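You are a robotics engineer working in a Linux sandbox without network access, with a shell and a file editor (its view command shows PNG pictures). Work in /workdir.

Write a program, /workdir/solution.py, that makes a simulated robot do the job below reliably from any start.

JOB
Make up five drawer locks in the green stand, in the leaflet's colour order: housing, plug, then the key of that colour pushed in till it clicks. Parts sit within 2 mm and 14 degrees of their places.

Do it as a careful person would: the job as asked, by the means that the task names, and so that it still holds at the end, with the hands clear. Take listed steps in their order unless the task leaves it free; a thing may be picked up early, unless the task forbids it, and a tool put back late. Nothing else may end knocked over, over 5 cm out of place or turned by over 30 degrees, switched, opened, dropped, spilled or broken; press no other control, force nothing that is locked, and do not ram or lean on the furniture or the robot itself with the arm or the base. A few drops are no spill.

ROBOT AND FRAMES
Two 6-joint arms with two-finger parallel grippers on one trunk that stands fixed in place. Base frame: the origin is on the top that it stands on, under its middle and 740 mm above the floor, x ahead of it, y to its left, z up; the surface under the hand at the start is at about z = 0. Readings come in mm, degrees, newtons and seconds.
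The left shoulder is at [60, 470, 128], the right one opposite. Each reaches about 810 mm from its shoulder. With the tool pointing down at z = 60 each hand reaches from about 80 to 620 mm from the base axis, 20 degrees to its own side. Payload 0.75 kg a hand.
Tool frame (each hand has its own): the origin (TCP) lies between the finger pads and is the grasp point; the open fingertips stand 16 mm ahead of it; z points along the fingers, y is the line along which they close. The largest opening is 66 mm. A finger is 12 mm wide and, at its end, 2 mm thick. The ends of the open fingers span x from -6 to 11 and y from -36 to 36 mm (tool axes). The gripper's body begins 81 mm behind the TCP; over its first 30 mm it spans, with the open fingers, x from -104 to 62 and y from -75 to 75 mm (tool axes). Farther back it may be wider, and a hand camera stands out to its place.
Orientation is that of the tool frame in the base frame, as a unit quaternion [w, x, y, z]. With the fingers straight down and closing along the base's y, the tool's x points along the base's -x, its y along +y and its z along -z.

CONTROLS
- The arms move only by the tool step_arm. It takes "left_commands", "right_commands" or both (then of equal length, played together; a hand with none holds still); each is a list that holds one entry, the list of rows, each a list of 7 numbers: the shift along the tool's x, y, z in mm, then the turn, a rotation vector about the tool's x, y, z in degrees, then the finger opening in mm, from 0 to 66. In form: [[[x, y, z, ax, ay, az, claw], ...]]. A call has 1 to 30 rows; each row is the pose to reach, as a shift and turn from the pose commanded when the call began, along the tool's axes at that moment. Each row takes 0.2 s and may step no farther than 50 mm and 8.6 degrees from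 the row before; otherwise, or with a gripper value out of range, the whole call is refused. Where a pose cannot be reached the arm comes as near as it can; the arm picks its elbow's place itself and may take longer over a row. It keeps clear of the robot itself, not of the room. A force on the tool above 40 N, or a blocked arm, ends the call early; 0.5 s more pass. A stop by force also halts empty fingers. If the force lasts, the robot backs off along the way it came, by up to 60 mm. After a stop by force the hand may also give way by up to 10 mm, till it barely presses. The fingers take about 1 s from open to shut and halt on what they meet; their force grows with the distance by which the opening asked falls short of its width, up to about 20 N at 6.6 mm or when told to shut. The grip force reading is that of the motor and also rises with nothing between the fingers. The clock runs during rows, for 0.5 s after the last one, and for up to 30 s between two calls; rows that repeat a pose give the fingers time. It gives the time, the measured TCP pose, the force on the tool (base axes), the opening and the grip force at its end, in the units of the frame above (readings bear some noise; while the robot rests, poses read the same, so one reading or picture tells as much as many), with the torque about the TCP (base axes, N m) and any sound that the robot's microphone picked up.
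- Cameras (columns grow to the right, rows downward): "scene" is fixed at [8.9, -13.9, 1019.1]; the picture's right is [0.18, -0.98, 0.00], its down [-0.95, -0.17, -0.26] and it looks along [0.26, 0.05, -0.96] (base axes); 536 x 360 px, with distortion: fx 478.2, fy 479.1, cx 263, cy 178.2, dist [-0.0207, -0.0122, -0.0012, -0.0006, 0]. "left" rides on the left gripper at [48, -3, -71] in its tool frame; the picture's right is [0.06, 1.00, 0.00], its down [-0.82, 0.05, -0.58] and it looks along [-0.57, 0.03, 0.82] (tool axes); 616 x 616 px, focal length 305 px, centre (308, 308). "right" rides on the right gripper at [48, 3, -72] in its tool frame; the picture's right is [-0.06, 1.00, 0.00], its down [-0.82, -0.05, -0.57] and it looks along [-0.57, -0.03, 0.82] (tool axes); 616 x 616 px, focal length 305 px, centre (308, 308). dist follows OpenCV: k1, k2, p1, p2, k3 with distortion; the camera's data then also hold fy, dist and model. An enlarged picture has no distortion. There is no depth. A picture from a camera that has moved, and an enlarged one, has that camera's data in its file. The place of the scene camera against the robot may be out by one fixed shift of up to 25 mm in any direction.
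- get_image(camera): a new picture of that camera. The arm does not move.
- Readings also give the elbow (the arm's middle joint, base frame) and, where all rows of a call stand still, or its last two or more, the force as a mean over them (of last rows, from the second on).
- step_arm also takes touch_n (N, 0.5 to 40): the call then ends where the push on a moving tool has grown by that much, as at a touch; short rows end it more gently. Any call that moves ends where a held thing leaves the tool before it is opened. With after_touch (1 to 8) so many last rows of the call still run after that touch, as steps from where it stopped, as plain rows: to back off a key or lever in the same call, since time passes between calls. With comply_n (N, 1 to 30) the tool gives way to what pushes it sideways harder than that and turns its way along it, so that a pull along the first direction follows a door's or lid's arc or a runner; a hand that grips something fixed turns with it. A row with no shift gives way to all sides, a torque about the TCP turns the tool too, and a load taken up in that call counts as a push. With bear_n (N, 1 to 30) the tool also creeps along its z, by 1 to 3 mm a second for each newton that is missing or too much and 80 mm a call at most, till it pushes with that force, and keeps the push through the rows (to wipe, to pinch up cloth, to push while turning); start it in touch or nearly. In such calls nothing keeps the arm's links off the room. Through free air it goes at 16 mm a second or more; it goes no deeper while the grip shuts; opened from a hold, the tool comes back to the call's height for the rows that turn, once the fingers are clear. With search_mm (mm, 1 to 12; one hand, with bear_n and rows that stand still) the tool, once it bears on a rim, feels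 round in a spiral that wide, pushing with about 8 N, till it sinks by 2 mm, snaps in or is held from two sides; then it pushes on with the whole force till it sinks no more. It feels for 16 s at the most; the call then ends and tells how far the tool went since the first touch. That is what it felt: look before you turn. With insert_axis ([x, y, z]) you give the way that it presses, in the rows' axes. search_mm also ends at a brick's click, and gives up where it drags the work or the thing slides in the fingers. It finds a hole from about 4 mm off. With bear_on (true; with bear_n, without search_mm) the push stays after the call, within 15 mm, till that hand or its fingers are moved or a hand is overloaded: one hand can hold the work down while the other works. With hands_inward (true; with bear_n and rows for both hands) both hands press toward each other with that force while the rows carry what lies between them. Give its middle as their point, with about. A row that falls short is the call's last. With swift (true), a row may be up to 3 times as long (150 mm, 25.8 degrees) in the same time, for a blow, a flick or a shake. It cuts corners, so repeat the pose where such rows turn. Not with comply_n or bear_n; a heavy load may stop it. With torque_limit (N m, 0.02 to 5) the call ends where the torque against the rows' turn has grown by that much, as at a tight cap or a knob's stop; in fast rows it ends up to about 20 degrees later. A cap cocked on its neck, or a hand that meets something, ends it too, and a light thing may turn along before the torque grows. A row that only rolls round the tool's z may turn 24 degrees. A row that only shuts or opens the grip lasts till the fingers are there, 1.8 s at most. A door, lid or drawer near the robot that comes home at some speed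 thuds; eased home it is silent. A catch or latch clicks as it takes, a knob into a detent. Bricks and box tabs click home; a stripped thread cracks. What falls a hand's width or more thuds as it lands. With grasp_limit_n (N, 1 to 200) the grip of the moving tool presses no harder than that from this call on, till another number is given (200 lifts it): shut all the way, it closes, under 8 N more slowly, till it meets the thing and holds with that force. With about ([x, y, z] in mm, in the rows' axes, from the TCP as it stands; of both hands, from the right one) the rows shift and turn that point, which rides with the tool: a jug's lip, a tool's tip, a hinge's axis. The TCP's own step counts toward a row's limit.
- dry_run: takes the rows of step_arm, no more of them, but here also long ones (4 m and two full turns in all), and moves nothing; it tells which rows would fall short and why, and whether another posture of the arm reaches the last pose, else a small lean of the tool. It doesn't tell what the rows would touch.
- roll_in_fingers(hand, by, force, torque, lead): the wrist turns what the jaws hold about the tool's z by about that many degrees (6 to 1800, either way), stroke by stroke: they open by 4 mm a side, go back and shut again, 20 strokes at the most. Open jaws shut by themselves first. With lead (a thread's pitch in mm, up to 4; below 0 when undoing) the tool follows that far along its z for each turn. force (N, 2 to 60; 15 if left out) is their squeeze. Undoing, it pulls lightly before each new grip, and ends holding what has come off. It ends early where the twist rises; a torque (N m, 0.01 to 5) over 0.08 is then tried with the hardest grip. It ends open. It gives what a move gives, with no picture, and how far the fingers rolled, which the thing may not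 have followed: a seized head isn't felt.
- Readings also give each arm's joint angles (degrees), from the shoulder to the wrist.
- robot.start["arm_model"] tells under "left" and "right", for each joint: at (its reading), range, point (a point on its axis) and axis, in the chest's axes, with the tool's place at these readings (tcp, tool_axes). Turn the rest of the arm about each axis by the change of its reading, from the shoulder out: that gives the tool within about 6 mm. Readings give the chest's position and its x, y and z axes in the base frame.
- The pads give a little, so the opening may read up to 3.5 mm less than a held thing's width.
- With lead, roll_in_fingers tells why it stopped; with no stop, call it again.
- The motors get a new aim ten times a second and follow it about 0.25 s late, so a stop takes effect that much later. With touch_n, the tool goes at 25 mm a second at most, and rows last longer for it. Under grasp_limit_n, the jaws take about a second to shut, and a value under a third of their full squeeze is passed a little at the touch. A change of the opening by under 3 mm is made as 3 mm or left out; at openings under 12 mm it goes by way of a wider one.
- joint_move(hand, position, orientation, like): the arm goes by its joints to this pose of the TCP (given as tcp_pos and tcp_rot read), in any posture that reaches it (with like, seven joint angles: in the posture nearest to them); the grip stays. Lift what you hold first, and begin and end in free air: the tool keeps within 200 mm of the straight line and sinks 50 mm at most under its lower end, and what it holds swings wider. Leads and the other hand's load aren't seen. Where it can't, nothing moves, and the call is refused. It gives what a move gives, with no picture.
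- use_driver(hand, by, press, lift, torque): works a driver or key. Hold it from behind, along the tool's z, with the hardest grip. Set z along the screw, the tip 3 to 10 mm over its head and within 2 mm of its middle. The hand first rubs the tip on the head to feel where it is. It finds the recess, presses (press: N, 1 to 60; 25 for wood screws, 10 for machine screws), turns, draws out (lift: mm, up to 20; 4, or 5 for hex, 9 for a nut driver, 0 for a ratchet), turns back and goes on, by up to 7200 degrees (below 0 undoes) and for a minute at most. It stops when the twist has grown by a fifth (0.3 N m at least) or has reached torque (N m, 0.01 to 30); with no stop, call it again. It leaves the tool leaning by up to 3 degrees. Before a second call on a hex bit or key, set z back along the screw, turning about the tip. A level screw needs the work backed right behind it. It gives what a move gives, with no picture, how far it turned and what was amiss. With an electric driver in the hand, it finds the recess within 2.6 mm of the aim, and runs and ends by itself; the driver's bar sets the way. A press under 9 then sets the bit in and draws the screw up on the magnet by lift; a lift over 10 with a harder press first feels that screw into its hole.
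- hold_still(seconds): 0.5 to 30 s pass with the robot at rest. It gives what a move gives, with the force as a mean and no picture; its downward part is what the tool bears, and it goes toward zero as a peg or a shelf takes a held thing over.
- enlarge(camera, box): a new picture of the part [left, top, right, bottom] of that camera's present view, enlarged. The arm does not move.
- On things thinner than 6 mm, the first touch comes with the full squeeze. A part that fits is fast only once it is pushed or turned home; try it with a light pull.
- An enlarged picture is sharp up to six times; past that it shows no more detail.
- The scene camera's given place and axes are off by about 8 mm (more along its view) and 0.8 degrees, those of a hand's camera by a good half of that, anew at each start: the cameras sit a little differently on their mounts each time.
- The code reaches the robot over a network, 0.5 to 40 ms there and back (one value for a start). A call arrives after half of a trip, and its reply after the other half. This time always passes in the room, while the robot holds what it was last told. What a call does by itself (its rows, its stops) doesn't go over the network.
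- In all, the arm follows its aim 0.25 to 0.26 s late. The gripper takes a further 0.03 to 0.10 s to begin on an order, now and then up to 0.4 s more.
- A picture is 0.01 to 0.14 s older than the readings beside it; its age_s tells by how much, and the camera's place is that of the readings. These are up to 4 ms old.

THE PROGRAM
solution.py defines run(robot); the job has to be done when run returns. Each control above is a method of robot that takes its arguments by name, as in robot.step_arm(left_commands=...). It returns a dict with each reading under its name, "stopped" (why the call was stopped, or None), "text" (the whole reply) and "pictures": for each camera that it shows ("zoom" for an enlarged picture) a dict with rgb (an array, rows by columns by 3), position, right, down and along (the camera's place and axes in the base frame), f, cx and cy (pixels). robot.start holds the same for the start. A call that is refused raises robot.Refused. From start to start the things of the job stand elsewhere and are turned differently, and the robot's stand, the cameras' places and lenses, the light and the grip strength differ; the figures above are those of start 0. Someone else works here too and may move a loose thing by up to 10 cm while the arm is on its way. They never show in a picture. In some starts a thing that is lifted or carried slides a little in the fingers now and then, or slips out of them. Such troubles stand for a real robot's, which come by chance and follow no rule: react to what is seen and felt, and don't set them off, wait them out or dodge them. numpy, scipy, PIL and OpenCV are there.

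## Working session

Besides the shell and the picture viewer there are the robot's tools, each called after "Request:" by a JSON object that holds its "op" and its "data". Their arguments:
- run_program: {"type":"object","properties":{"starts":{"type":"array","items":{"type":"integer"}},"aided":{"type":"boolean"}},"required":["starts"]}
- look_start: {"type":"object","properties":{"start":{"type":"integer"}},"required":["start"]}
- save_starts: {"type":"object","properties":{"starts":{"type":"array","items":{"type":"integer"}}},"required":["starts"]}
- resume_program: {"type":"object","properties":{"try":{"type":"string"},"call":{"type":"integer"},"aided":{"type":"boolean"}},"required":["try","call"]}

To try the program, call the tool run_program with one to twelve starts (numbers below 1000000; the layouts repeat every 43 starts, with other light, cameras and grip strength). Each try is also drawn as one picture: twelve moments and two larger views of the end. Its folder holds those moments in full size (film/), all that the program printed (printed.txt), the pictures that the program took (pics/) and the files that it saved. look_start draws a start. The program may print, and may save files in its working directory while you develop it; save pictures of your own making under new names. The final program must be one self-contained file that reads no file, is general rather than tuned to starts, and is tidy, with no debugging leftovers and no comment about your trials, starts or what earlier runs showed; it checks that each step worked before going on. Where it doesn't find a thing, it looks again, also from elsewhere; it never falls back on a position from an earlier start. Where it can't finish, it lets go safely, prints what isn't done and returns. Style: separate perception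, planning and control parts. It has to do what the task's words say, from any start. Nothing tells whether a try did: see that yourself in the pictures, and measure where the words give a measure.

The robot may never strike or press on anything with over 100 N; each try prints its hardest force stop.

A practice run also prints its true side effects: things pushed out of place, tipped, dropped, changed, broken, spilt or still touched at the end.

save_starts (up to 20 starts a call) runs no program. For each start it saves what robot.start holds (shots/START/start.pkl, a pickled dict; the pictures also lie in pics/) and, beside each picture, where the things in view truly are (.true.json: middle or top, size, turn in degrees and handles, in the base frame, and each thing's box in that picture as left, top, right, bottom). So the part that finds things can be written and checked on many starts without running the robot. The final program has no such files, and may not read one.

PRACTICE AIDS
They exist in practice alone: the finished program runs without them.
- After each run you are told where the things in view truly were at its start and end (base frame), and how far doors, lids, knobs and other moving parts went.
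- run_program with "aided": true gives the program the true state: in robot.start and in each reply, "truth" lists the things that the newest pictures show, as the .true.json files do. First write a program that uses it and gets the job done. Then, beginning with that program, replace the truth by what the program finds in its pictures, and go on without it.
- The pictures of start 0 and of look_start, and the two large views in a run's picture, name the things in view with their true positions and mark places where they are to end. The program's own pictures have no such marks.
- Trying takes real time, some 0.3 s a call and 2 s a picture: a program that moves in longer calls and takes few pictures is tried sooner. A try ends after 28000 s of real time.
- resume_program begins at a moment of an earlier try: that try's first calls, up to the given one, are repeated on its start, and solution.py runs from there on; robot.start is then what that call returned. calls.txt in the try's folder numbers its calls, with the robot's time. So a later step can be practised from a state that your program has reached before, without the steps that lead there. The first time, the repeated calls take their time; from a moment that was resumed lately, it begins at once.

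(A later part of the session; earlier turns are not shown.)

```bash
cd /workdir && cat dev/src/40_kin.py dev/src/50_arm.py
```

```text
# ---------------------------------------------------------------- planning: kinematics and clearance

# The readings that belong to true joints, and the elbow angle past which a hand is near its own base.
JOINTS, FOLDED = [0, 1, 3, 4, 5, 6], 125.0


class Chain:
    """Kinematics of one arm, from the model that the robot gives of itself."""

    def __init__(self, start, side):
        model = start["arm_model"][side]
        chest = Pose(start["chest position"], orthonormal(np.array(start["chest axes"]).T))
        self.rest = np.array(model["at"])[JOINTS]
        self.low, self.high = np.array(model["range"])[JOINTS].T
        self.points = chest(np.array(model["point"])[JOINTS])
        self.axes = unit(np.array(model["axis"])[JOINTS] @ chest.R.T)
        self.tool = chest * Pose(model["tcp"], orthonormal(np.array(model["tool_axes"]).T))

    def links(self, q):
        """The tool's pose, the joints' axes and a point on each of them."""
        R, t, axes, points = np.eye(3), np.zeros(3), [], []
        for j in range(6):
            axes.append(R @ self.axes[j] + 0 * q[..., :1])
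            points.append(R @ self.points[j] + t + 0 * q[..., :1])
            R = R @ about(self.axes[j], q[..., j] - self.rest[j])
            t = points[j] - R @ self.points[j]
        return Pose(t, R) * self.tool, np.stack(axes, -2), np.stack(points, -2)

    def pose(self, q):
        return self.links(q)[0]

    def jacobian(self, q):
        tool, axes, points = self.links(q)
        return tool, np.vstack([np.radians(np.cross(axes, tool.p - points)).T, axes.T])

    def solve(self, goal, seed):
        """The joint angles next to a seed that give a pose, or None."""
        q = np.array(seed, float)
        for _ in range(30):
            tool, jac = self.jacobian(q)
            step = np.linalg.solve(jac.T @ jac + 1e-4 * np.eye(6), jac.T @ goal.minus(tool))
            q += step * min(1.0, 25.0 / max(np.abs(step).max(), 1e-9))
            if np.abs(step).max() < 2e-3:
                return q
        return None

    def reach(self, goals):
        """Joint angles for poses in the arm's usual posture; NaN for a pose that is out of reach."""
        axes, (_, shoulder, elbow, _, wrist, _) = self.axes, self.points
        upper, fore = elbow - shoulder, wrist - elbow
        aim = goals(self.tool.inv()(wrist)) - shoulder
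        cosine = ((aim ** 2).sum(-1) - upper @ upper - fore @ fore) / (2 * np.linalg.norm(upper) * np.linalg.norm(fore))

        def bend(axis, a, b, cosine):
            now = angle_about(axis, a, b)
            return np.sign(now) * np.degrees(np.arccos(np.clip(cosine, -1, 1))) - now

        d0, d2 = angle_about(axes[0], wrist - shoulder, aim), bend(axes[2], upper, fore, cosine)
        d1 = angle_about(axes[1], upper + about(axes[2], d2) @ fore, apply(about(axes[0], -d0), aim))
        rest = flipped(about(axes[0], d0) @ about(axes[1], d1) @ about(axes[2], d2)) @ goals.R @ self.tool.R.T
        d4 = bend(axes[4], axes[3], axes[5], rest @ axes[5] @ axes[3])
        d3 = angle_about(axes[3], about(axes[4], d4) @ axes[5], rest @ axes[5])
        d5 = angle_about(axes[5], axes[4], flipped(about(axes[3], d3) @ about(axes[4], d4)) @ rest @ axes[4])
        q = wrap(self.rest + np.stack([d0, d1, d2, d3, d4, d5], -1))
        good = (np.abs(cosine) < 1) & np.all((q > self.low + 4) & (q < self.high - 4), -1)
        return np.where(good[..., None], q, np.nan)

    def strain(self, q):
        """A cost for postures near a straight or folded elbow, a straight wrist or a joint's end."""
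        shortfalls = [(q[..., 2], 50, 14), (-q[..., 2], -145, -168), (q[..., 4], 35, 14), (-np.abs(q[..., 3]), -70, -130),
                      (np.minimum(q - self.low, self.high - q).min(-1), 16, 5)]
        cost = 0.02 * np.abs(q[..., 5])
        for value, easy, worst in shortfalls:
            share = np.maximum((easy - value) / (easy - worst), 0)
            cost = cost + np.where(share < 1, 40 * share ** 2, np.inf)
        return np.nan_to_num(cost, nan=np.inf, posinf=np.inf)


def clearance(centres, radii, solids, limit):
    """For each row of spheres, the least gap to any solid, up to a limit."""
    gaps = np.full(centres.shape[:2], float(limit))
    x, y, z = np.ascontiguousarray(np.moveaxis(centres, -1, 0), np.float32)
    for solid in solids:
        low, high, margin = solid.corners.min(0), solid.corners.max(0), np.float32(radii + limit)
        over = (x > low[0] - margin) & (x < high[0] + margin) & (y > low[1] - margin) & (y < high[1] + margin)
        rows, columns = np.nonzero(over & (z < high[2] + margin))
        gaps[rows, columns] = np.minimum(gaps[rows, columns], solid.distance(centres[rows, columns]) - radii[columns])
    return gaps.min(1)


def arm_clearance(chain, q, spheres, solids, limit, table=0.0):
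    """The least gap between the elbow, the forearm or some spheres on the tool and the solids or the table, for each posture."""
    gaps = []
    for first in range(0, len(q), 1000):
        tool, _, points = chain.links(q[first:first + 1000])
        forearm = points[:, 4:5] + np.linspace(0.15, 1.0, 7)[:, None] * (points[:, 2:3] - points[:, 4:5])
        centres, radii = np.concatenate([tool(spheres[:, :3]), forearm], 1), np.r_[spheres[:, 3], [40] * 6, 60]
        gaps.append(np.minimum(clearance(centres, radii, solids, limit), (centres[..., 2] - radii).min(1) - table))
    return np.concatenate(gaps) if gaps else np.zeros(0)


# ---------------------------------------------------------------- control: one arm

# Degrees by which friction lets each joint trail its aim.
DEAD_BAND = np.array([0.12, 0.8, 0.48, 0.2, 0.25, 0.2])
# Newtons: what friction adds to the upward force while a hand sinks freely, at least and at most; the hardest push.
FREE_DRAG, HARDEST_PUSH = (2.0, 4.0), 32.0


class Mishap(Exception):
    """A step didn't work out; the job goes on from a fresh look."""


SETBACKS = (Mishap, ValueError, LookupError, cv2.error)


class Arm:
    """One arm with its gripper and camera. q are the motors' readings, q + offset the true joint angles.

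    berth is the room round its base from which the robot keeps the hand out.
    """

    def __init__(self, robot, side):
        self.robot, self.side = robot, side
        self.sign = 1 if side == "left" else -1
        self.chain = Chain(robot.start, side)
        self.claw, self.clicked = WIDE, False
        self.berth = Solid(Pose(self.chain.points[0] * [1, 1, 0]), (0, 0, 88), 106)
        self.lag, self.offset = np.zeros(6), np.zeros(6)
        self.read(robot.start)
        self.eye = Eye(self.chain.pose(self.q).inv() * View(robot.start["pictures"][side]).camera)

    @property
    def pose(self):
        return self.chain.pose(self.q + self.offset)

    @property
    def holding(self):
        return self.claw == 0 and self.width > 3

    def read(self, reply):
        """Takes in a reply; the joint angles are refined by the tool's pose, which is given more finely."""
        w, x, y, z = reply[self.side + "_tcp_rot"]
        read = Pose(reply[self.side + "_tcp_pos"], Rotation.from_quat([x, y, z, w]).as_matrix())
        q = np.array(reply[self.side + "_joint angles"])[JOINTS]
        tool, jac = self.chain.jacobian(q)
        self.q = q + np.linalg.solve(jac.T @ jac + np.eye(6), jac.T @ read.minus(tool))
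        self.width = reply[self.side + "_grip_width"]
        self.force = np.array(reply[self.side + "_contact_force"])
        self.clicked |= any(sound in str(reply.get("heard")) for sound in ("snap", "click"))

    def look(self, at=None, size=None, box=None):
        """A picture from the hand: the whole, or enlarged to a box of pixels or to so many mm round a point."""
        if at is not None:
            whole = View(self.robot.start["pictures"][self.side])
            whole.camera = self.pose * self.eye.pose
            half = int(np.clip(size / 2 * whole.scale(at), whole.size[0] / 12, whole.size[0] / 2))
            u, v = np.clip(whole.project(at), half, whole.size - half).astype(int).tolist()
            box = [u - half, v - half, u + half, v + half]
        if box is None:
            view = View(self.robot.get_image(camera=self.side)["pictures"][self.side])
        else:
            view = View(self.robot.enlarge(camera=self.side, box=box)["pictures"]["zoom"])
        view.rgb = cv2.transform(view.rgb, np.diag(self.eye.gains))
        q = self.chain.solve(view.camera * self.eye.given.inv(), self.q)
        if q is not None:
            self.lag, self.q = self.lag + self.q - q, q
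        tool = self.pose
        view.camera = tool * self.eye.pose
        for side in (1, -1):
            for corners in (FINGER_CORNERS, FINGER_ROOT):
                view.hide(tool(finger_points(corners, self.width, side)))
        margin = 2 * int(0.25 * view.scale(tool(FINGERTIP))) + 3
        view.hidden = cv2.dilate(view.hidden, np.ones((margin, margin), np.uint8))
        note(cam=view.camera, tool=tool, width=self.width, side=self.side, gains=self.eye.gains)  #DBG
        return view

    def commands(self, aims):
        """The rows for some aims, which are given as motor angles."""
        steps = self.chain.pose(self.q + self.lag).inv() * self.chain.pose(np.array(aims))
        return {self.side + "_commands": [np.c_[steps.p, turn_of(steps.R), np.full(len(aims), self.claw)].tolist()]}

    def reaches(self, goal):
        """Whether the robot lets the tool go straight to a pose near by."""
        q = self.chain.solve(goal, self.q + self.offset)
        return q is not None and "short" not in self.robot.dry_run(**self.commands([q - self.offset]))["text"]

    def widen_berth(self):
        if self.q[2] > FOLDED:
            self.berth = Solid(self.berth.pose, self.berth.half + 3 * EZ, self.berth.radius + 5)

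    def send(self, aims, claw=None, pressing=False):
        """Plays rows. Unless it is pressing, what lag friction doesn't explain is taken for sag."""
        before, held = self.q, self.holding and claw is None
        self.claw = self.claw if claw is None else float(min(claw, WIDE))
        try:
            reply = self.robot.step_arm(**self.commands(aims))
        except self.robot.Refused as refusal:
            self.lag = np.zeros(6)
            raise Mishap(f"the {self.side} arm refused a move: {refusal}") from refusal
        self.read(reply)
        moved = self.q - before
        trust = 0 if pressing else np.clip((np.abs(moved) - 0.1) / 3.0, 0, 1) * 0.7 + 0.3 * (np.abs(moved) > 0.1)
        if "short by" not in reply["text"]:
            self.lag = aims[-1] - self.q
        self.lag += trust * (np.sign(moved) * DEAD_BAND - self.lag)
        if reply["stopped"]:
            self.lag = np.zeros(6)
            raise Mishap(f"the {self.side} arm was stopped: {reply['stopped']}")
        if held and not self.holding:
            raise Mishap(f"the {self.side} hand holds nothing")

    def grip(self, opening):
        self.send([self.q + self.lag] * 3, opening)

    def relax(self):
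        """Takes back the push that the arm has built up against something."""
        self.send([self.q] * 2)

    def follow(self, path, step=33.0, claw=None, pressing=False):
        """Moves along true joint angles, so many mm a row, with each aim ahead by what friction will take."""
        tools = self.chain.pose(path)
        turns = np.linalg.norm(turn_of(tools.R[1:] @ flipped(tools.R[:-1])), axis=1)
        rows = np.r_[0, np.maximum(np.linalg.norm(np.diff(tools.p, axis=0), axis=1) / step, turns / 6.0).cumsum()]
        at = np.linspace(0, rows[-1], max(2, int(np.ceil(rows[-1])) + 1))
        path = np.stack([np.interp(at, rows, joint) for joint in np.transpose(path)], 1)
        for first in range(0, len(path) - 1, 28):
            lag, aims = self.lag if pressing else np.clip(self.lag, -2.5 * DEAD_BAND, 2.5 * DEAD_BAND), []
            piece = path[first:first + 29]
            for a, b in zip(piece, piece[1:]):
                way = np.sign(b - a) * (np.abs(b - a) > 0.02)
                lag = lag + way * np.maximum(0.85 * DEAD_BAND - way * lag, 0)
                aims.append(b - self.offset + lag)
            self.send(aims + aims[-1:], claw, pressing)

    def go(self, *goals, **options):
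        """Moves the tool in straight lines through some poses."""
        path, start = [self.q + self.offset], self.pose
        for goal in goals:
            gap = goal.minus(start)
            for t in np.linspace(0, 1, 2 + int(np.abs(gap).max() / 12))[1:]:
                path.append(self.chain.solve(start.nudged(gap * t), path[-1]))
                if path[-1] is None:
                    raise Mishap(f"the {self.side} arm can't reach that far")
            start = goal
        self.follow(np.array(path), **options)

    def miss(self, goal, tip):
        """The level shift that would bring a point of the tool over its place in a pose."""
        return (goal(tip) - self.pose(tip)) * [1, 1, 0]

    def steer(self, goal, tip, drop=0.0, pressing=False):
        """Brings a point of the tool over its place while it sinks; a small miss is left to the wrist, which sticks least."""
        here, miss, now = self.pose, self.miss(goal, tip), self.q + self.offset
        q = self.chain.solve(here.shifted(-drop * EZ), now)
        if q is None or np.linalg.norm(miss) > 3 or np.abs(goal.minus(here)[3:]).max() > 2:
            return self.go(goal.shifted((here.p[2] - drop - goal.p[2]) * EZ), pressing=pressing)
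        if np.linalg.norm(miss) > 0.15:
            tool, axes, points = self.chain.links(q)
            jac = np.c_[np.radians(np.cross(axes, tool(tip) - points))[:, :2], axes[:, 2]][3:].T
            q[3:] += np.linalg.solve(jac.T @ jac + 0.05 * np.eye(3), jac.T @ miss)
        self.follow(np.array([now, q]), pressing=pressing)

    def settle(self, goal, tolerance, tip=FINGERTIP):
        for _ in range(3):
            if np.linalg.norm(self.miss(goal, tip)) > tolerance:
                self.steer(goal, tip)
                note(settle=-self.miss(goal, tip))  #DBG

    def creep(self, goal, step, limit, tip=None, until=lambda: False):
        """Sinks step by step to the height of a pose, straight down or steering a point of the tool to its place.

        Tells whether it got there; it stops where its push has grown by the limit in N, or a little more while it makes headway.
        """
        free, short = None, 0.0
        for _ in range(60):
            here = self.pose
            gap = here.p[2] - goal.p[2]
            if gap < 0.5 or until():
                return True
            drop = min(step, max(gap, 1.0))
            self.steer(*((here, FINGERTIP) if tip is None else (goal, tip)), drop, pressing=True)
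            headway = here.p[2] - self.pose.p[2]
            short += drop - headway
            note(creep=np.r_[-self.miss(goal, FINGERTIP if tip is None else tip)[:2], self.pose.p[2] - goal.p[2]], force=self.force, short=short, free=free)  #DBG
            if free is None or headway > 0.6 * drop:
                free, short = np.clip(self.force[2], *FREE_DRAG), 0.0
            push = self.force[2] - free
            if push > limit + 2.5 * (short < 3.5) or short > 2 * limit + 2 or np.linalg.norm(self.force) > HARDEST_PUSH:
                break
        return until()

    def rise(self, height, **options):
        """Moves straight up, drawing in toward the shoulder where the arm would get too long."""
        tool = self.pose
        inward = unit((self.chain.points[1] - tool.p) * [1, 1, 0])
        goals = tool.shifted(height * EZ + np.outer(np.arange(0, 60, 4.0), inward))
        self.go(goals[np.argmax(self.chain.reach(goals)[:, 2] > 12)], **options)

    def swing(self, q, solids, load=None, claw=None):
        """Goes to a posture by a clear route; load are spheres in the tool frame that it carries."""
        if q is None or not np.all(np.isfinite(q)):
            raise Mishap(f"the {self.side} arm can't reach that far")
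        spheres = hand_spheres(self.width if claw is None else max(claw, self.width))
        spheres = spheres if load is None else np.vstack([spheres, load])
        try:
            self.follow(route(self.chain, self.q + self.offset, q, spheres, solids), claw=claw)
            if np.linalg.norm(self.pose.p - self.chain.pose(q).p) > 20:
                raise Mishap(f"the {self.side} arm fell short")
        except Mishap:
            self.widen_berth()
            raise
```

```bash
cd /workdir && cat dev/src/27_kinds.py dev/src/60_scout.py
```

```text
# ---------------------------------------------------------------- perception: kinds of parts and the state of the table

OPENING_MARGIN, SEAT_TOLERANCE = 9.0, 2.0
# Grades of how well a picture bears out a part, and the colour misfit past which it can't have that colour.
LEAST_SUPPORT, DOUBTFUL_SUPPORT, FIRM_SUPPORT, SURE_SUPPORT, WORST_MISFIT = 0.3, 0.37, 0.42, 0.5, 1.5


class Kind:
    """What is known of one kind of part.

    rests are its poses on a level support at the origin, by name; drums fill it, as radius, top and bottom;
    width is what the fingers hold, holds are the depths under its top at which they may, each with their leans to its axis;
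    seat is the height of its top over the stand when it is home, entry how far it then reaches into what takes it,
    and lead the depth past which it can no longer catch on the rim.
    """

    def __init__(self, name, model, drums, width, holds, rests, seat, entry, lead):
        self.name, self.model, self.drums, self.width, self.holds = name, model, drums, width, holds
        self.rests, self.seat, self.entry, self.lead = rests, seat, entry, lead
        self.length, self.opening = -drums[-1][2], width + OPENING_MARGIN
        self.middle, self.tip = -EZ * self.length / 2, -EZ * self.length

    def rim(self, seat):
        """The height of the opening that takes the part."""
        return seat.p[2] - self.length + self.entry

    def hull(self, margin=0.0):
        """Points whose convex hull takes in the part."""
        if self is KEY:
            return np.array([(x * (BOW_HALF_THICK + margin), y * (r + margin), z) for x in (1, -1) for y in (1, -1)
                             for r, top, bottom in self.drums for z in (top + margin, bottom - margin)])
        return np.vstack([ring(r + margin, z, 16)[:, :3]
                          for r, top, bottom in self.drums for z in (top + margin, bottom - margin)])

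    def solids(self, pose):
        return [block(pose, (-BOW_HALF_THICK, -r, bottom), (BOW_HALF_THICK, r, top)) if self is KEY else
                Solid(pose * Pose((0, 0, (top + bottom) / 2)), (0, 0, (top - bottom) / 2), r) for r, top, bottom in self.drums]


def lying(length, height, slope, roll):
    """A part on its side, with its middle at that height and its top toward +x."""
    return Pose((0, 0, height), about(EY, 90.0 - slope) @ about(EZ, roll)) * Pose((0, 0, length / 2))


FROM_TOP, FROM_SIDE, FROM_TIP = (0, 10, 20, 28, 35, 42, 49, 56, 70, 90), (75, 90, 105), (90, 110, 124, 131, 138, 145)
HOUSING = Kind("housing", housing_model, [(FLANGE_RADIUS, 0, -FLANGE_THICK), (HOUSING_RADIUS, -FLANGE_THICK, -HOUSING_LENGTH)],
               2 * FLANGE_RADIUS, {1.7: FROM_TOP, 12.0: FROM_SIDE, 19.0: FROM_TIP},
               {"standing": [Pose((0, 0, HOUSING_LENGTH))], "inverted": [Pose(R=DOWN)],
                "lying": [lying(HOUSING_LENGTH, *rest) for rest in ((10.0, 8, 0), (10.5, 5, 60), (10.5, 5, 120))]},
               FLANGE_THICK, HOUSING_LENGTH - FLANGE_THICK, 4.5)
PLUG = Kind("plug", plug_model, [(CAP_RADIUS, 0, -PLUG_BODY_END), (3.8, -PLUG_BODY_END, -PLUG_LENGTH)],
            2 * CAP_RADIUS, {1.7: FROM_TOP, 14.0: FROM_SIDE, 24.0: FROM_TIP},
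            {"standing": [upright(0, 0, PLUG_LENGTH, yaw) for yaw in (0, 180)], "inverted": [Pose(R=DOWN)],
             "lying": [lying(PLUG_LENGTH, *rest) for rest in ((6.7, 3, 0), (7.4, 0, 90), (6.7, 3, 180), (7.4, 0, 270))]},
            HOUSING.seat + CAP_THICK, PLUG_LENGTH - CAP_THICK, 10.5)
KEY = Kind("key", key_model, [(BOW_HALF_WIDTH, 0, -BOW_END), (BLADE[2][0], -BOW_END, -KEY_LENGTH)],
           2 * BOW_HALF_WIDTH, {10.0: (0, 10, 20, 28, 35, 90, 110, 124, 138, 152, 166, 180), 15.0: (42, 49, 56, 70, 80)},
           {"standing": [Pose((0, 0, KEY_HOLDER_TOP))], "lying": [lying(KEY_LENGTH, BOW_HALF_THICK, 0, 0)]},
           PLUG.seat + KEY_SHOULDER, KEY_LENGTH - KEY_SHOULDER, 5.5)
KINDS = (HOUSING, PLUG, KEY)


class Part:
    """A part as it was seen.

    misfits tell how unlike each colour it looked, support how sure the find is, and lock where it sticks, if anywhere.
    """

    def __init__(self, kind, pose, misfits=None, support=1.0, lock=None):
        self.kind, self.pose, self.support, self.lock = kind, pose, support, lock
        self.misfits = misfits or {colour: 9.0 * (colour != lock.colour) for colour in COLOURS}
        self.colour = lock.colour if lock else None

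    @property
    def middle(self):
        return self.pose(self.kind.middle)

    @property
    def standing(self):
        return slant(self.pose.R[:, 2]) < 30


class Lock:
    """One of the stand's five places; parts holds the poses, in the stand's frame, of what is home there."""

    def __init__(self, index, colour):
        self.index, self.colour, self.parts = index, colour, {}
        self.clicked, self.pushes = False, 0

    def holds(self, kind, pose):
        """Whether a part that is seen at a pose is home; a key must have clicked, or have been pushed hard time and again."""
        return pose.p[2] < kind.seat + SEAT_TOLERANCE and (kind is not KEY or self.clicked or self.pushes > 2)

    def seat(self, kind):
        """Where a part of this kind belongs, in the stand's frame."""
        if kind is HOUSING:
            return Pose((HOLE_X[self.index], 0, kind.seat))
        under = self.parts[KINDS[KINDS.index(kind) - 1]]
        return upright(*under.p[:2], kind.seat, under.yaw)


class World:
    """Where the things on the table are."""

    def __init__(self, bases):
        self.stand, self.leaflet = None, None
        self.room, self.boards, self.parts, self.locks = [], [], [], []
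        self.robot = [Solid(Pose((0, 0, 400)), (0, 0, 400), 25), Solid(Pose((0, 0, 15)), (0, 0, 15), 58)]
        for x, y, _ in bases:
            self.robot += [Solid(Pose((x, y, 10)), (0, 0, 10), 103), Solid(Pose((x, y, 60)), (0, 0, 60), 58)]

    def furniture(self):
        if self.leaflet is None:
            solids = [block(upright(360, -70, 0, -90) * LEAFLET_LEAN, (-330, 0, -200), (330, LEAFLET_HEIGHT, 0))]
        else:
            solids = [block(self.leaflet, (-LEAFLET_HALF_WIDTH, -3, -170), (LEAFLET_HALF_WIDTH, LEAFLET_HEIGHT, 0))]
        return self.robot + self.room + solids

    def place_stand(self, stand):
        self.stand, self.room = stand, [block(stand, *box) for box in ROOM_BOXES]

    def all_found(self):
        sure = [part.kind for part in self.parts if part.support > FIRM_SUPPORT]
        return len(self.boards) == len(BOARD_HEIGHTS) and all(sure.count(kind) >= len(self.locks) for kind in KINDS)

    def supports(self, filled=True):
        """The boards and the stand; the stand filled down to the table, or open under its plate."""
        solids = [block(board, (-BOARD_HALF_LENGTH, -BOARD_HALF_WIDTH, -board.p[2]), (BOARD_HALF_LENGTH, BOARD_HALF_WIDTH, 0))
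                  for board in self.boards]
        boxes = [((-x, -STAND_HALF_WIDTH, -STAND_TOP), (x, STAND_HALF_WIDTH, top))
                 for x, top in ((STAND_HALF_LENGTH, 0), (STAND_FOOT_END, STAND_FOOT + 3 - STAND_TOP))]
        return solids + [block(self.stand, *box) for box in (boxes if filled else STAND_BOXES) if self.stand is not None]

    def hides(self, points, eye):
        """Which points the boards and the stand hide from an eye."""
        return np.any([behind(solid.pose.inv()(points), solid.pose.inv()(eye), 1.5 - solid.half, solid.half - 1.5)
                       for solid in self.supports(filled=False)], 0)

    def seated(self):
        return [Part(kind, self.stand * pose, lock=lock) for lock in self.locks for kind, pose in lock.parts.items()]

    def solids(self, without=None, filled=True):
        parts = [part for part in self.parts + self.seated() if part is not without]
        return self.furniture() + self.supports(filled) + [solid for part in parts for solid in part.kind.solids(part.pose)]

    def has_room(self, point):
        """Whether a loose part may lie at a point."""
        low = np.array([[*point[:2], 10.0]])
        return -40 < point[0] < 620 and abs(point[1]) < 640 and min(solid.distance(low)[0] for solid in self.furniture()) > 4

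    def floors(self, point, margin):
        """Heights of the supports within a margin of a point, seen from above; the table unless a board covers it well."""
        gaps = [(solid.top, Solid(solid.pose, [*solid.half[:2], 1e3]).distance(point[None])[0]) for solid in self.supports()]
        heights = [height for height, gap in gaps if gap < margin]
        return heights if any(gap < -margin for _, gap in gaps[:len(self.boards)]) else heights + [0.0]


# ---------------------------------------------------------------- control: looking round

SURVEY_TILES = [[left, 0, left + 250, 250] for left in (0, 183, 366)]

# Views of the stand for calibration: mm along it from its middle, distance, and the hand's yaw and leans in degrees.
STAND_VIEWS = [(40, 230, 0, 15, 0), (80, 190, 60, 10, -10), (90, 180, -60, 15, 10), (60, 150, 0, 5, 15), (110, 150, 20, -15, -10),
               (20, 170, -20, 30, -5), (100, 130, 0, 10, 0)]


class Scout:
    """Takes the hands round to see things, and keeps the world up to date."""

    def __init__(self, robot):
        self.arms = [Arm(robot, "left"), Arm(robot, "right")]
        self.world = World([arm.chain.points[0] for arm in self.arms])
        self.busy = list(self.arms)
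        self.stand, self.stand_lost, self.surveys = None, False, 0

    def park(self, arm):
        if arm in self.busy:
            arm.swing(arm.chain.reach(Pose((270, 480 * arm.sign, 240), DOWN)), self.world.solids(), claw=WIDE)
            self.busy.remove(arm)

    def use(self, arm):
        """Gets the other arm out of the way."""
        for other in self.arms:
            if other is not arm:
                self.park(other)
        self.busy = [arm]

    def view_from(self, target, distance, arms=None, **options):
        """Brings a hand to where its camera looks at a point; None if no hand gets there."""
        arm, q = vantage(arms or self.arms, np.array(target, float), distance, self.world.solids(), **options)
        if arm is not None:
            self.use(arm)
            arm.swing(q, self.world.solids(), claw=WIDE)
        return arm

    def aim(self, arm, target, distance, yaw, inward, ahead):
        """Turns a hand's camera on a point, leaning farther inward where the arm needs that; tells whether it could."""
        sight = arm.eye.pose.R @ about(EX, 24.0) @ EZ
        for extra in (0, 10, 20, 30):
            R = turn([-arm.sign * (inward + extra), ahead, 0]) @ about(EZ, arm.sign * yaw) @ DOWN
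            tool = Pose(target, R) * Pose(-arm.eye.pose.p - distance * sight)
            q = arm.chain.reach(tool)
            if q[2] > 25 and q[4] > 12 and tool.p[2] > 88:
                if arm_clearance(arm.chain, q[None], hand_spheres(WIDE), self.world.solids(), 20.0)[0] > 15:
                    arm.swing(q, self.world.solids())
                    return True
        return False

    def measure_eye(self, arm):
        """Finds where a hand's camera truly sits, from pictures of its own fingers."""
        for openings in ((24.0, WIDE), (36.0, 14.0, WIDE)):
            views, widths = [], []
            for opening in openings:
                arm.grip(opening)
                view = arm.look(arm.pose((3, 0, 5)), 60) if opening < 30 else arm.look()
                view.camera, view.hidden[:] = arm.eye.given, 0
                views.append(view)
                widths.append(arm.width)
            eye = find_eye(views, widths)
            if eye is not None:
                arm.eye.measured = eye
                return
        raise Mishap(f"the {arm.side} camera doesn't show the fingers")

    def calibrate(self):
        """Finds the stand, and with it where the hands and their cameras truly are."""
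        calibration = Calibration(self.arms)
        for arm in self.arms:
            self.use(arm)
            known = self.world.stand is not None
            guess = self.world.stand if known else upright(240, 0, STAND_TOP, -90)
            for shift, distance, yaw in (((0, 0, 0), 280, 0), ((-40, 30, 0), 320, 20), ((40, -30, 0), 320, -20)):
                if self.aim(arm, guess.p + shift, distance, yaw, 25, 0):
                    if arm.eye.measured is arm.eye.given:
                        self.measure_eye(arm)
                    view = arm.look()
                    fit = search_stand(view, guess, 70 if known else 130)
                    note(first=(arm.side, round(fit.score, 2), fit.count))  #DBG
                    if fit.score > 0.55 and fit.count > 150:
                        break
            else:
                raise Mishap(f"the {arm.side} hand doesn't find the stand")
            arm.eye.balance(view, fit.pose)
            calibration.add(arm, view, fit)
            self.world.place_stand(calibration.stand)
            for along, *place in STAND_VIEWS:
                if self.aim(arm, calibration.stand((-arm.sign * along, 0, 0)), *place):
                    view = arm.look()
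                    fit = search_stand(view, calibration.stand, 18)
                    view.forget()
                    note(cal=(arm.side, round(fit.score, 2), fit.count, fit.pose.minus(calibration.stand)))  #DBG
                    if fit.score > 0.55:
                        calibration.add(arm, view, fit)
            calibration.revise()
            self.stand = calibration.stand
            self.world.place_stand(self.stand)
        note(calibrated=calibration.state, scores=[round(s.score, 2) for s in calibration.sightings])  #DBG

    def study_leaflet(self):
        """Finds the leaflet and reads the colour order from it."""
        for across, distance in ((-80, 370), (-170, 330), (10, 350), (-120, 400)):
            arm = self.view_from((520, across, 70), distance, side=(1, 0.05, -0.5))
            leaflet = arm and find_leaflet(arm.look())
            if leaflet is None:
                continue
            self.world.leaflet, bar = leaflet, leaflet(LEAFLET_BAR.p)
            arm = self.view_from(bar, 0.65 * distance, side=-leaflet.R[:, 2] - 0.4 * EZ)
            order = arm and read_leaflet(arm.look(bar, 190), leaflet)
            note(leaflet=leaflet, order=order)  #DBG
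            if order:
                self.world.locks = [Lock(index, colour) for index, colour in enumerate(order)]
                return
        raise Mishap("the leaflet can't be read")

    def scan(self, places, **options):
        """Enlarged pictures of the table round some places."""
        views, sheet = [], rectangle(LEAFLET_HALF_WIDTH + 4, LEAFLET_HEIGHT / 2, 0, 30)[:, :3] + EY * (LEAFLET_HEIGHT / 2 - 3)
        self.world.stand = self.stand
        for x, y in places:
            arm = self.view_from((x, y, 15), 290, **options)
            for box in SURVEY_TILES if arm else ():
                views.append(arm.look(box=box))
                note(tile=len(views))  #DBG
                views[-1].hide(self.world.leaflet(sheet))
        return views

    def take_stock(self, views):
        """Brings the loose parts up to date from some views; one that they should show and don't is doubted."""
        world = self.world
        found, unseen = merged(find_parts(views, world, [part for part in world.parts if not part.lock]), world.parts)
        for part in unseen:
            if not part.lock and any(view.shows(view.project(part.middle), 50) for view in views):
                part.support = min(part.support, DOUBTFUL_SUPPORT)
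        world.parts = sort_out(found + unseen, world)
        for lock in world.locks:
            keys = [part for part in world.parts if part.kind is KEY and part.colour == lock.colour]
            if KEY not in lock.parts and not any(key.standing or key.lock or key.support > SURE_SUPPORT for key in keys):
                fallen = find_fallen_key(views, world, lock.colour)
                if fallen:
                    others = [part for part in world.parts if part not in keys and not clash(part, fallen)]
                    world.parts = sort_out(others + [fallen], world)
        note(surveyed=[(p.kind.name, p.colour, p.pose, p.support, 100) for p in world.parts], boards=world.boards, stand=world.stand)  #DBG

    def survey(self):
        """Looks over the whole table for the boards and the loose parts, each time from other places."""
        shift, yaw = [((0, 0), 0), ((60, 90), 25), ((-50, -90), -25)][self.surveys % 3]
        self.surveys += 1
        columns = (370, 30, -310) if self.arms[0] in self.busy else (-310, 30, 370)
        rows = np.linspace(135, self.stand.p[0] + 125, 3)
        views = self.scan([(x + shift[0], y + shift[1]) for k, y in enumerate(columns) for x in rows[::(-1) ** k]], yaw=yaw)
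        boards = find_boards(views)
        self.world.boards = boards + [old for old in self.world.boards if not any(new.p[2] == old.p[2] for new in boards)]
        self.take_stock(views)

    def look_under(self):
        """Looks aslant from both sides for parts under the stand and behind it."""
        ends = self.stand(np.outer([-90, 0, 90], EX))[:, :2]
        self.take_stock(self.scan(ends, side=(0.65, 0, -1)) + self.scan(ends[::-1], side=(-0.65, 0, -1)))

    def look_round(self, point):
        """Looks for the loose parts within a hand's length of a point."""
        self.take_stock(self.scan([(point[0] + 52 * k, point[1] + 40 * (-1) ** k) for k in range(-2, 3)]))

    def see_stand(self, view):
        """The stand's pose as a close view tells it."""
        stand = refit(view, bench_model(self.world.locks), self.stand, 2.5)
        if stand is None:
            self.stand_lost = True
            raise Mishap("the stand isn't clear to see")
        return stand

    def find_stand_again(self):
        """Looks for the stand from farther off, after a close view has failed to show it."""
        for side in (EX, -EX):
            arm = self.view_from(self.stand.p, 290, side=0.3 * side - EZ)
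            view = arm and arm.look()
            fit = arm and search_stand(view, self.stand, 110, [lock.index for lock in self.world.locks if not lock.parts])
            if fit and fit.score > 0.5 and fit.count > 120:
                self.stand = self.world.stand = levelled(view, fit.pose, STAND_TOP, fit.pose.p)
                self.stand_lost = False
                return
        raise Mishap("the stand isn't found")

    def inspect(self, arm, part):
        """Brings the world up to date round a part that a hand hovers over; gives the part as it is now seen."""
        world, view = self.world, arm.look(part.middle, 125)
        if part.lock:
            return self.judge(view, part.lock, part.kind)

        def near(parts):
            return [other for other in parts if np.linalg.norm(other.middle - part.middle) < 65]

        def refitted(pose, model, slack, solid):
            seen = solid.distance(part.middle[None])[0] < 45 and refit(view, model, pose, slack)
            return levelled(view, seen, pose.p[2], part.middle) if seen else pose

        supports = world.supports()
        world.boards = [refitted(board, board_model(board.p[2], 2.0), 4.0, solid) for board, solid in zip(world.boards, supports)]
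        world.stand = refitted(self.stand, bench_model(world.locks), 2.5, supports[-1])
        others = [other for other in world.parts if other is not part]
        found, others = merged(near(find_parts([view], world, [part] + near(others))), others)
        world.parts = sort_out(found + others, world, found)
        same = [new for new in found if new in world.parts and new.kind is part.kind
                and (new.kind is HOUSING or new.colour == part.colour)]
        note(inspected=part.pose, found=[(p.kind.name, p.colour, p.pose, p.support) for p in found])  #DBG
        if not same:
            raise Mishap(f"a {part.kind.name} is no longer where it was seen")
        return min(same, key=lambda new: np.linalg.norm(new.middle - part.middle))

    def judge(self, view, lock, kind):
        """Records whether a lock's part is home, from a view of it; gives the part if it is stuck on its way there."""
        lock.parts[kind] = lock.seat(kind)
        stand = refit(view, bench_model(self.world.locks), self.stand, 2.5) or self.stand
        del lock.parts[kind]
        pose = find_in_lock(view, stand, lock, kind)
        self.world.parts = [part for part in self.world.parts if part.lock is not lock]
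        if pose is None:
            raise Mishap(f"the {kind.name} isn't in the {lock.colour} lock")
        if lock.holds(kind, pose):
            lock.parts[kind] = pose
            return None
        self.world.stand = levelled(view, stand, STAND_TOP, stand(pose.p))
        self.world.parts.append(Part(kind, self.world.stand * pose, lock=lock))
        return self.world.parts[-1]

    def check(self, lock, kind):
        """Goes to look whether a lock's part is home, from a second side if the first doesn't show it."""
        seat = self.stand * lock.seat(kind)
        for side in (EX, -EX):
            arm = self.view_from(seat.p, 165, side=0.6 * side - EZ)
            with suppress(Mishap):
                return arm and self.judge(arm.look(seat.p, 140), lock, kind)
```

```bash
cd /workdir && cat dev/an.py dev/tl.py dev/pv.py dev/logwrap.py; ls runs | tail -15; ls runs/036_start440
```

```text
from tools import *
import pickle,time
def unplain(x):
    if isinstance(x,tuple) and len(x)==3 and isinstance(x[0],str) and x[0]=='POSE': return Pose(x[1],x[2])
    if isinstance(x,(list,tuple)): return type(x)(unplain(a) for a in x)
    if isinstance(x,dict): return {k:unplain(a) for k,a in x.items()}
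    return x
KN={k.name:k for k in KINDS}
def mk(n,p,c,sc):
    P=Part(KN[n],p,dict.fromkeys(COLOURS,0.),sc); P.colour=c; return P
class Run:
    def __init__(s,d):
        s.d=d if d.startswith('runs') else 'runs/'+d; s.log=[(n,unplain(kw),r) for n,kw,r in lg.load(s.d)]; s.start=int(s.d.split('start')[1])
    def notes(s,key): return [(i,kw) for i,(n,kw,r) in enumerate(s.log) if n=='note' and key in kw]
    def view(s,i):
        while not (s.log[i][0]=='note' and 'cam' in s.log[i][1]): i-=1
        kw=s.log[i][1]; v=vw(list(s.log[i-1][2]['pictures'].values())[0]); v.camera=kw['cam']; tool=kw['tool']; v.tool=tool
        if 'gains' in kw: v.rgb=cv2.transform(v.rgb,np.diag(kw['gains']))
        for side in (1,-1):
            for c in (FINGER_CORNERS,FINGER_ROOT): v.hide(tool(finger_points(c,kw['width'],side)))
        m=2*int(0.25*v.scale(tool(FINGERTIP)))+3; v.hidden=cv2.dilate(v.hidden,np.ones((m,m),np.uint8)); return v
    def truth(s):
        T={}
        L=[t for n,kw,r in s.log for t in r.get('truth',[])]
        if not L:
            for k in (s.start%43,s.start%43+43):
                for f in glob.glob('shots/%d/pics/*.true.json'%k): L+=json.load(open(f))['things']
        for t in L: T.setdefault((t['name'],tuple(np.round(np.array(t['centre'])/8))),t)
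        return list(T.values())
    def survey(s,k=0):
        W=World([(60,470,0),(60,-470,0)]); i,kw=s.notes('surveyed')[k]; W.stand=kw['stand']; W.boards=kw['boards']; l=s.notes('leaflet')[-1][1]; W.leaflet=l['leaflet']
        W.locks=[Lock(j,c) for j,c in enumerate(l['order'])]
        lo=s.notes('surveyed')[k-1][0] if k else 0
        V=[s.view(j) for j,_ in s.notes('tile') if lo<j<i]
        for v in V: v.hide(W.leaflet(rectangle(LEAFLET_HALF_WIDTH + 4, LEAFLET_HEIGHT / 2, 0, 30)[:, :3] + EY * (LEAFLET_HEIGHT / 2 - 3)))
        return W,V,[(mk(n,p,c,sc),Fit(p,sc,ct)) for n,c,p,sc,ct in kw['surveyed']]
def name_of(p): return 'drawer lock housing' if p.kind is HOUSING else p.colour+('-capped plug' if p.kind is PLUG else ' key')
def compare(found,T,verbose=True):
    T=[t for t in T if 'housing' in t['name'] or 'capped' in t['name'] or t['name'].endswith(' key')]; used=set(); out=[]; good=[]
    for p,f in found:
        c=[(np.linalg.norm(p.middle-t['centre']),j) for j,t in enumerate(T) if t['name']==name_of(p)]
        d,j=min(c) if c else (99,-1)
        if d<12 and j not in used and p.standing==(T[j]['tilt']<20): used.add(j); good.append((f.score,f.evidence,d,p.kind.name[0]+('' if p.standing else '_')))
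        else: out.append('FALSE %s %s %s tilt%.0f s%.2f e%.0f'%(p.kind.name,p.colour,p.middle.round(),slant(p.pose.R[:,2]),f.score,f.evidence))
    out+=['MISS %s %s t%d'%(t['name'],t['centre'],t['tilt']) for j,t in enumerate(T) if j not in used]
    return ' '.join('%s%.0f/%.0f'%(k,100*s,e) for s,e,d,k in sorted(good)[:15])+' maxd %.1f'%max([g[2] for g in good]+[0]),out
def show(V,found,W,sc=0.45,cols=6,spots=False):
    ims=[]
    for v in V:
        im=np.clip(v.rgb[:,:,::-1]*1.25,0,255).astype(np.uint8); n=0
        for p,f in found:
            if v.shows(v.project(p.middle)): n+=1; im=draw(v,placed(p.kind.model(1.5)(p.pose.inv()(v.camera.p)),p.pose),im)
        for b in W.boards: im=draw(v,placed(board_model(b.p[2])(b.inv()(v.camera.p)),b),im,(255,255,0))
        if spots:
            for s,uv,_ in busy_spots(v,W): n+=1; cv2.circle(im,tuple(uv.astype(int)),8,(0,0,255),2); cv2.putText(im,'%.0f'%(s*1000),tuple(uv.astype(int)+12),0,1,(0,0,255),2)
            v.forget()
        if n: ims.append(im)
    mont(ims,cols,'view/m1.png',sc)
if __name__=='__main__':
    R=Run(sys.argv[1]); W,V,F=R.survey(); g,o=compare(F,R.truth()); print(g); print('\n'.join(o))
    print([kw['first'] for i,kw in R.notes('first')],R.notes('calibrated')[0][1],[kw['board'] for i,kw in R.notes('board')],len(R.notes('spot')))
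    show(V,F,W,0.5,6,True)
from an import *
R=Run(sys.argv[1]); lo=int(sys.argv[2]) if len(sys.argv)>2 else 0; hi=int(sys.argv[3]) if len(sys.argv)>3 else 10**9; V='-v' in sys.argv
f=lambda a:'('+' '.join('%.1f'%x for x in np.ravel(a))+')'; line=''; call=0; t=0
for i,(n,kw,r) in enumerate(R.log):
    if n not in('note','start'): call+=1; t=r.get('time_s',t)
    if not lo<=i<=hi: continue
    s=None
    if r.get('stopped'): s='STOP '+r['stopped'][:60]
    if r.get('heard'): s='<%s>'%r['heard']
    if n=='note':
        if 'pick' in kw: s='\n%d c%d t%d PICK %s %s c%.0f %s lean%.0f'%(i,call,t,kw['kind'],kw['side'][0],kw['cost'],f(kw['part'].p),slant(-kw['pick'].R[:,2]))
        elif 'inspected' in kw: s='saw['+' '.join('%s%s%.0f/%.0f'%(k[0],(c or '-')[0],100*su,np.linalg.norm(p.p-kw['inspected'].p)) for k,c,p,su in kw['found'])+']'
        elif 'second' in kw: s='2nd%.0f%s'%(100*kw['score'],f(kw['shift']))
        elif 'grasp' in kw: s='g'+f(kw['grasp'][:3])
        elif 'held' in kw: s='H%.0f'%(100*kw['score'])+(f(kw['held'].minus(kw['guess'])) if V or np.abs(kw['held'].minus(kw['guess'])).max()>3 else '')
        elif 'place' in kw: s='%s c%.0f'%('SEAT' if kw['is_seat'] else 'REST'+f(kw['place'].p),kw['cost'])
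        elif 'refit' in kw: s='S%.0f'%(100*kw['score'])+(f(kw['refit'].minus(kw['guess'])[:3]) if V else '')
        elif 'peck' in kw: s='peck%.1f%s'%(kw['depth'],f(kw['peck'][:2]))
        elif 'driven' in kw: s='drv%.1f'%kw['driven'][2]
        elif 'down' in kw: s='down'+f(kw['down'][:3])
        elif 'seated' in kw: s='IN%.0f/%.0f%s'%(100*kw['score'],100*kw['support'],f(kw['off'][[0,1,2,5]]))
        elif 'drag' in kw: s='DRAG %s c%.0f lean%.0f%s'%(kw['side'][0],kw['cost'],slant(-kw['drag'].R[:,2]),f(kw['pull'][:2]))
        elif 'pressed' in kw: s='press'+f(kw['pressed'][:3])+'%.0fN'%kw['force'][2]
        elif 'dragged' in kw: s='dr'+f(kw['dragged'][:3])+'%.0fN'%kw['force'][2]
        elif 'let_fall' in kw: s='LETFALL'
        elif 'barred' in kw: s='BARRED'
        elif 'mishap' in kw: s='\n%d !!%s'%(i,kw['mishap'])
        elif 'surveyed' in kw: s='\n%d SURVEY %d parts %d boards'%(i,len(kw['surveyed']),len(kw['boards']))
        elif 'creep' in kw and V: s='\n   cr%s F%s sh%.1f'%(f(kw['creep'][:3]),f(kw['force']),kw['short'])
    if s: print(s,end=' ')
print()
# show the pictures before given note indices with the fitted models
from an import *
R=Run(sys.argv[1]); ims=[]; ids=[int(a) for a in sys.argv[2:] if a.isdigit()]
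for i in ids:
    v=R.view(i); im=np.clip(v.rgb[:,:,::-1]*1.3,0,255).astype(np.uint8); im[v.hidden>0]//=2
    j=i
    while 'cam' not in R.log[j][1]: j-=1
    j+=1; kind=None
    for k in range(j,0,-1):
        if R.log[k][0]=='note' and 'pick' in R.log[k][1]: kind=KN[R.log[k][1]['kind']]; break
    def dr(kind,p,seated=False,col=(0,255,255)):
        if '-n' not in sys.argv: draw(v,placed(kind.model(1.5,seated=seated)(p.inv()(v.camera.p)),p),im,col)
    st=None
    while j<len(R.log) and R.log[j][0]=='note':
        kw=R.log[j][1]; j+=1
        if 'found' in kw:
            for k,c,p,s in kw['found']: dr(KN[k],p)
            dr(kind,kw['inspected'],col=(255,0,255))
        if 'second' in kw: dr(kind,kw['second'])
        if 'held' in kw: dr(kind,v.tool*kw['held'])
        if 'refit' in kw and abs(kw['refit'].p[2]-44)<6: st=kw['refit']; draw(v,placed(stand_model()(st.inv()(v.camera.p)),st),im,(255,255,0))
        if 'seated' in kw and st: dr(KN[kw['kind']],st*kw['seated'],True)
    cv2.putText(im,str(i),(5,25),0,.8,(0,0,255),2); ims.append(im)
mont(ims,min(len(ims),3 if len(ims)!=4 else 2) if len(ims)<7 else 4,'view/m1.png',.8 if len(ims)<7 else .65)

_LOG = []
def _plain(x):
    if isinstance(x, Pose): return ('POSE', x.p, x.R)
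    if isinstance(x, (list, tuple)): return type(x)(_plain(a) for a in x)
    if isinstance(x, dict): return {k: _plain(a) for k, a in x.items()}
    return x
def note(**kw): _LOG.append(('note', _plain(kw), {'pictures': {}}))
class _Logged:
    def __init__(s, robot):
        s._r = robot; s.start = robot.start; s.Refused = robot.Refused; s.log = _LOG
        s._add('start', {}, robot.start)
    def _add(s, name, kw, r):
        o = {k: v for k, v in r.items() if k != 'pictures'}
        o['pictures'] = {c: {k: v for k, v in p.items() if k != 'rgb'} for c, p in r.get('pictures', {}).items()}
        s.log.append((name, kw, o))
    def __getattr__(s, name):
        f = getattr(s._r, name)
        def call(**kw):
            try:
                r = f(**kw)
            except s.Refused as e:
                s.log.append((name, kw, {'refused': str(e), 'pictures': {}})); raise
            s._add(name, kw, r); return r
        return call
MOST_SETBACKS, MOST_SURVEYS = globals().get('_DEV_CAPS', (12, 7))
_run = run
def run(robot):
    import pickle
    del _LOG[:]
    try:
        _run(_Logged(robot))
    finally:
        pickle.dump(_LOG, open('log.pkl', 'wb'))
033_start56
033_start67
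034_start56
035_start56
036_start432
036_start433
036_start435
036_start437
036_start439
036_start440
036_start441
036_start442
036_start444
036_start445
036_start447
calls.txt
film
film.png
log.pkl
pics
printed.txt
solution.py
```

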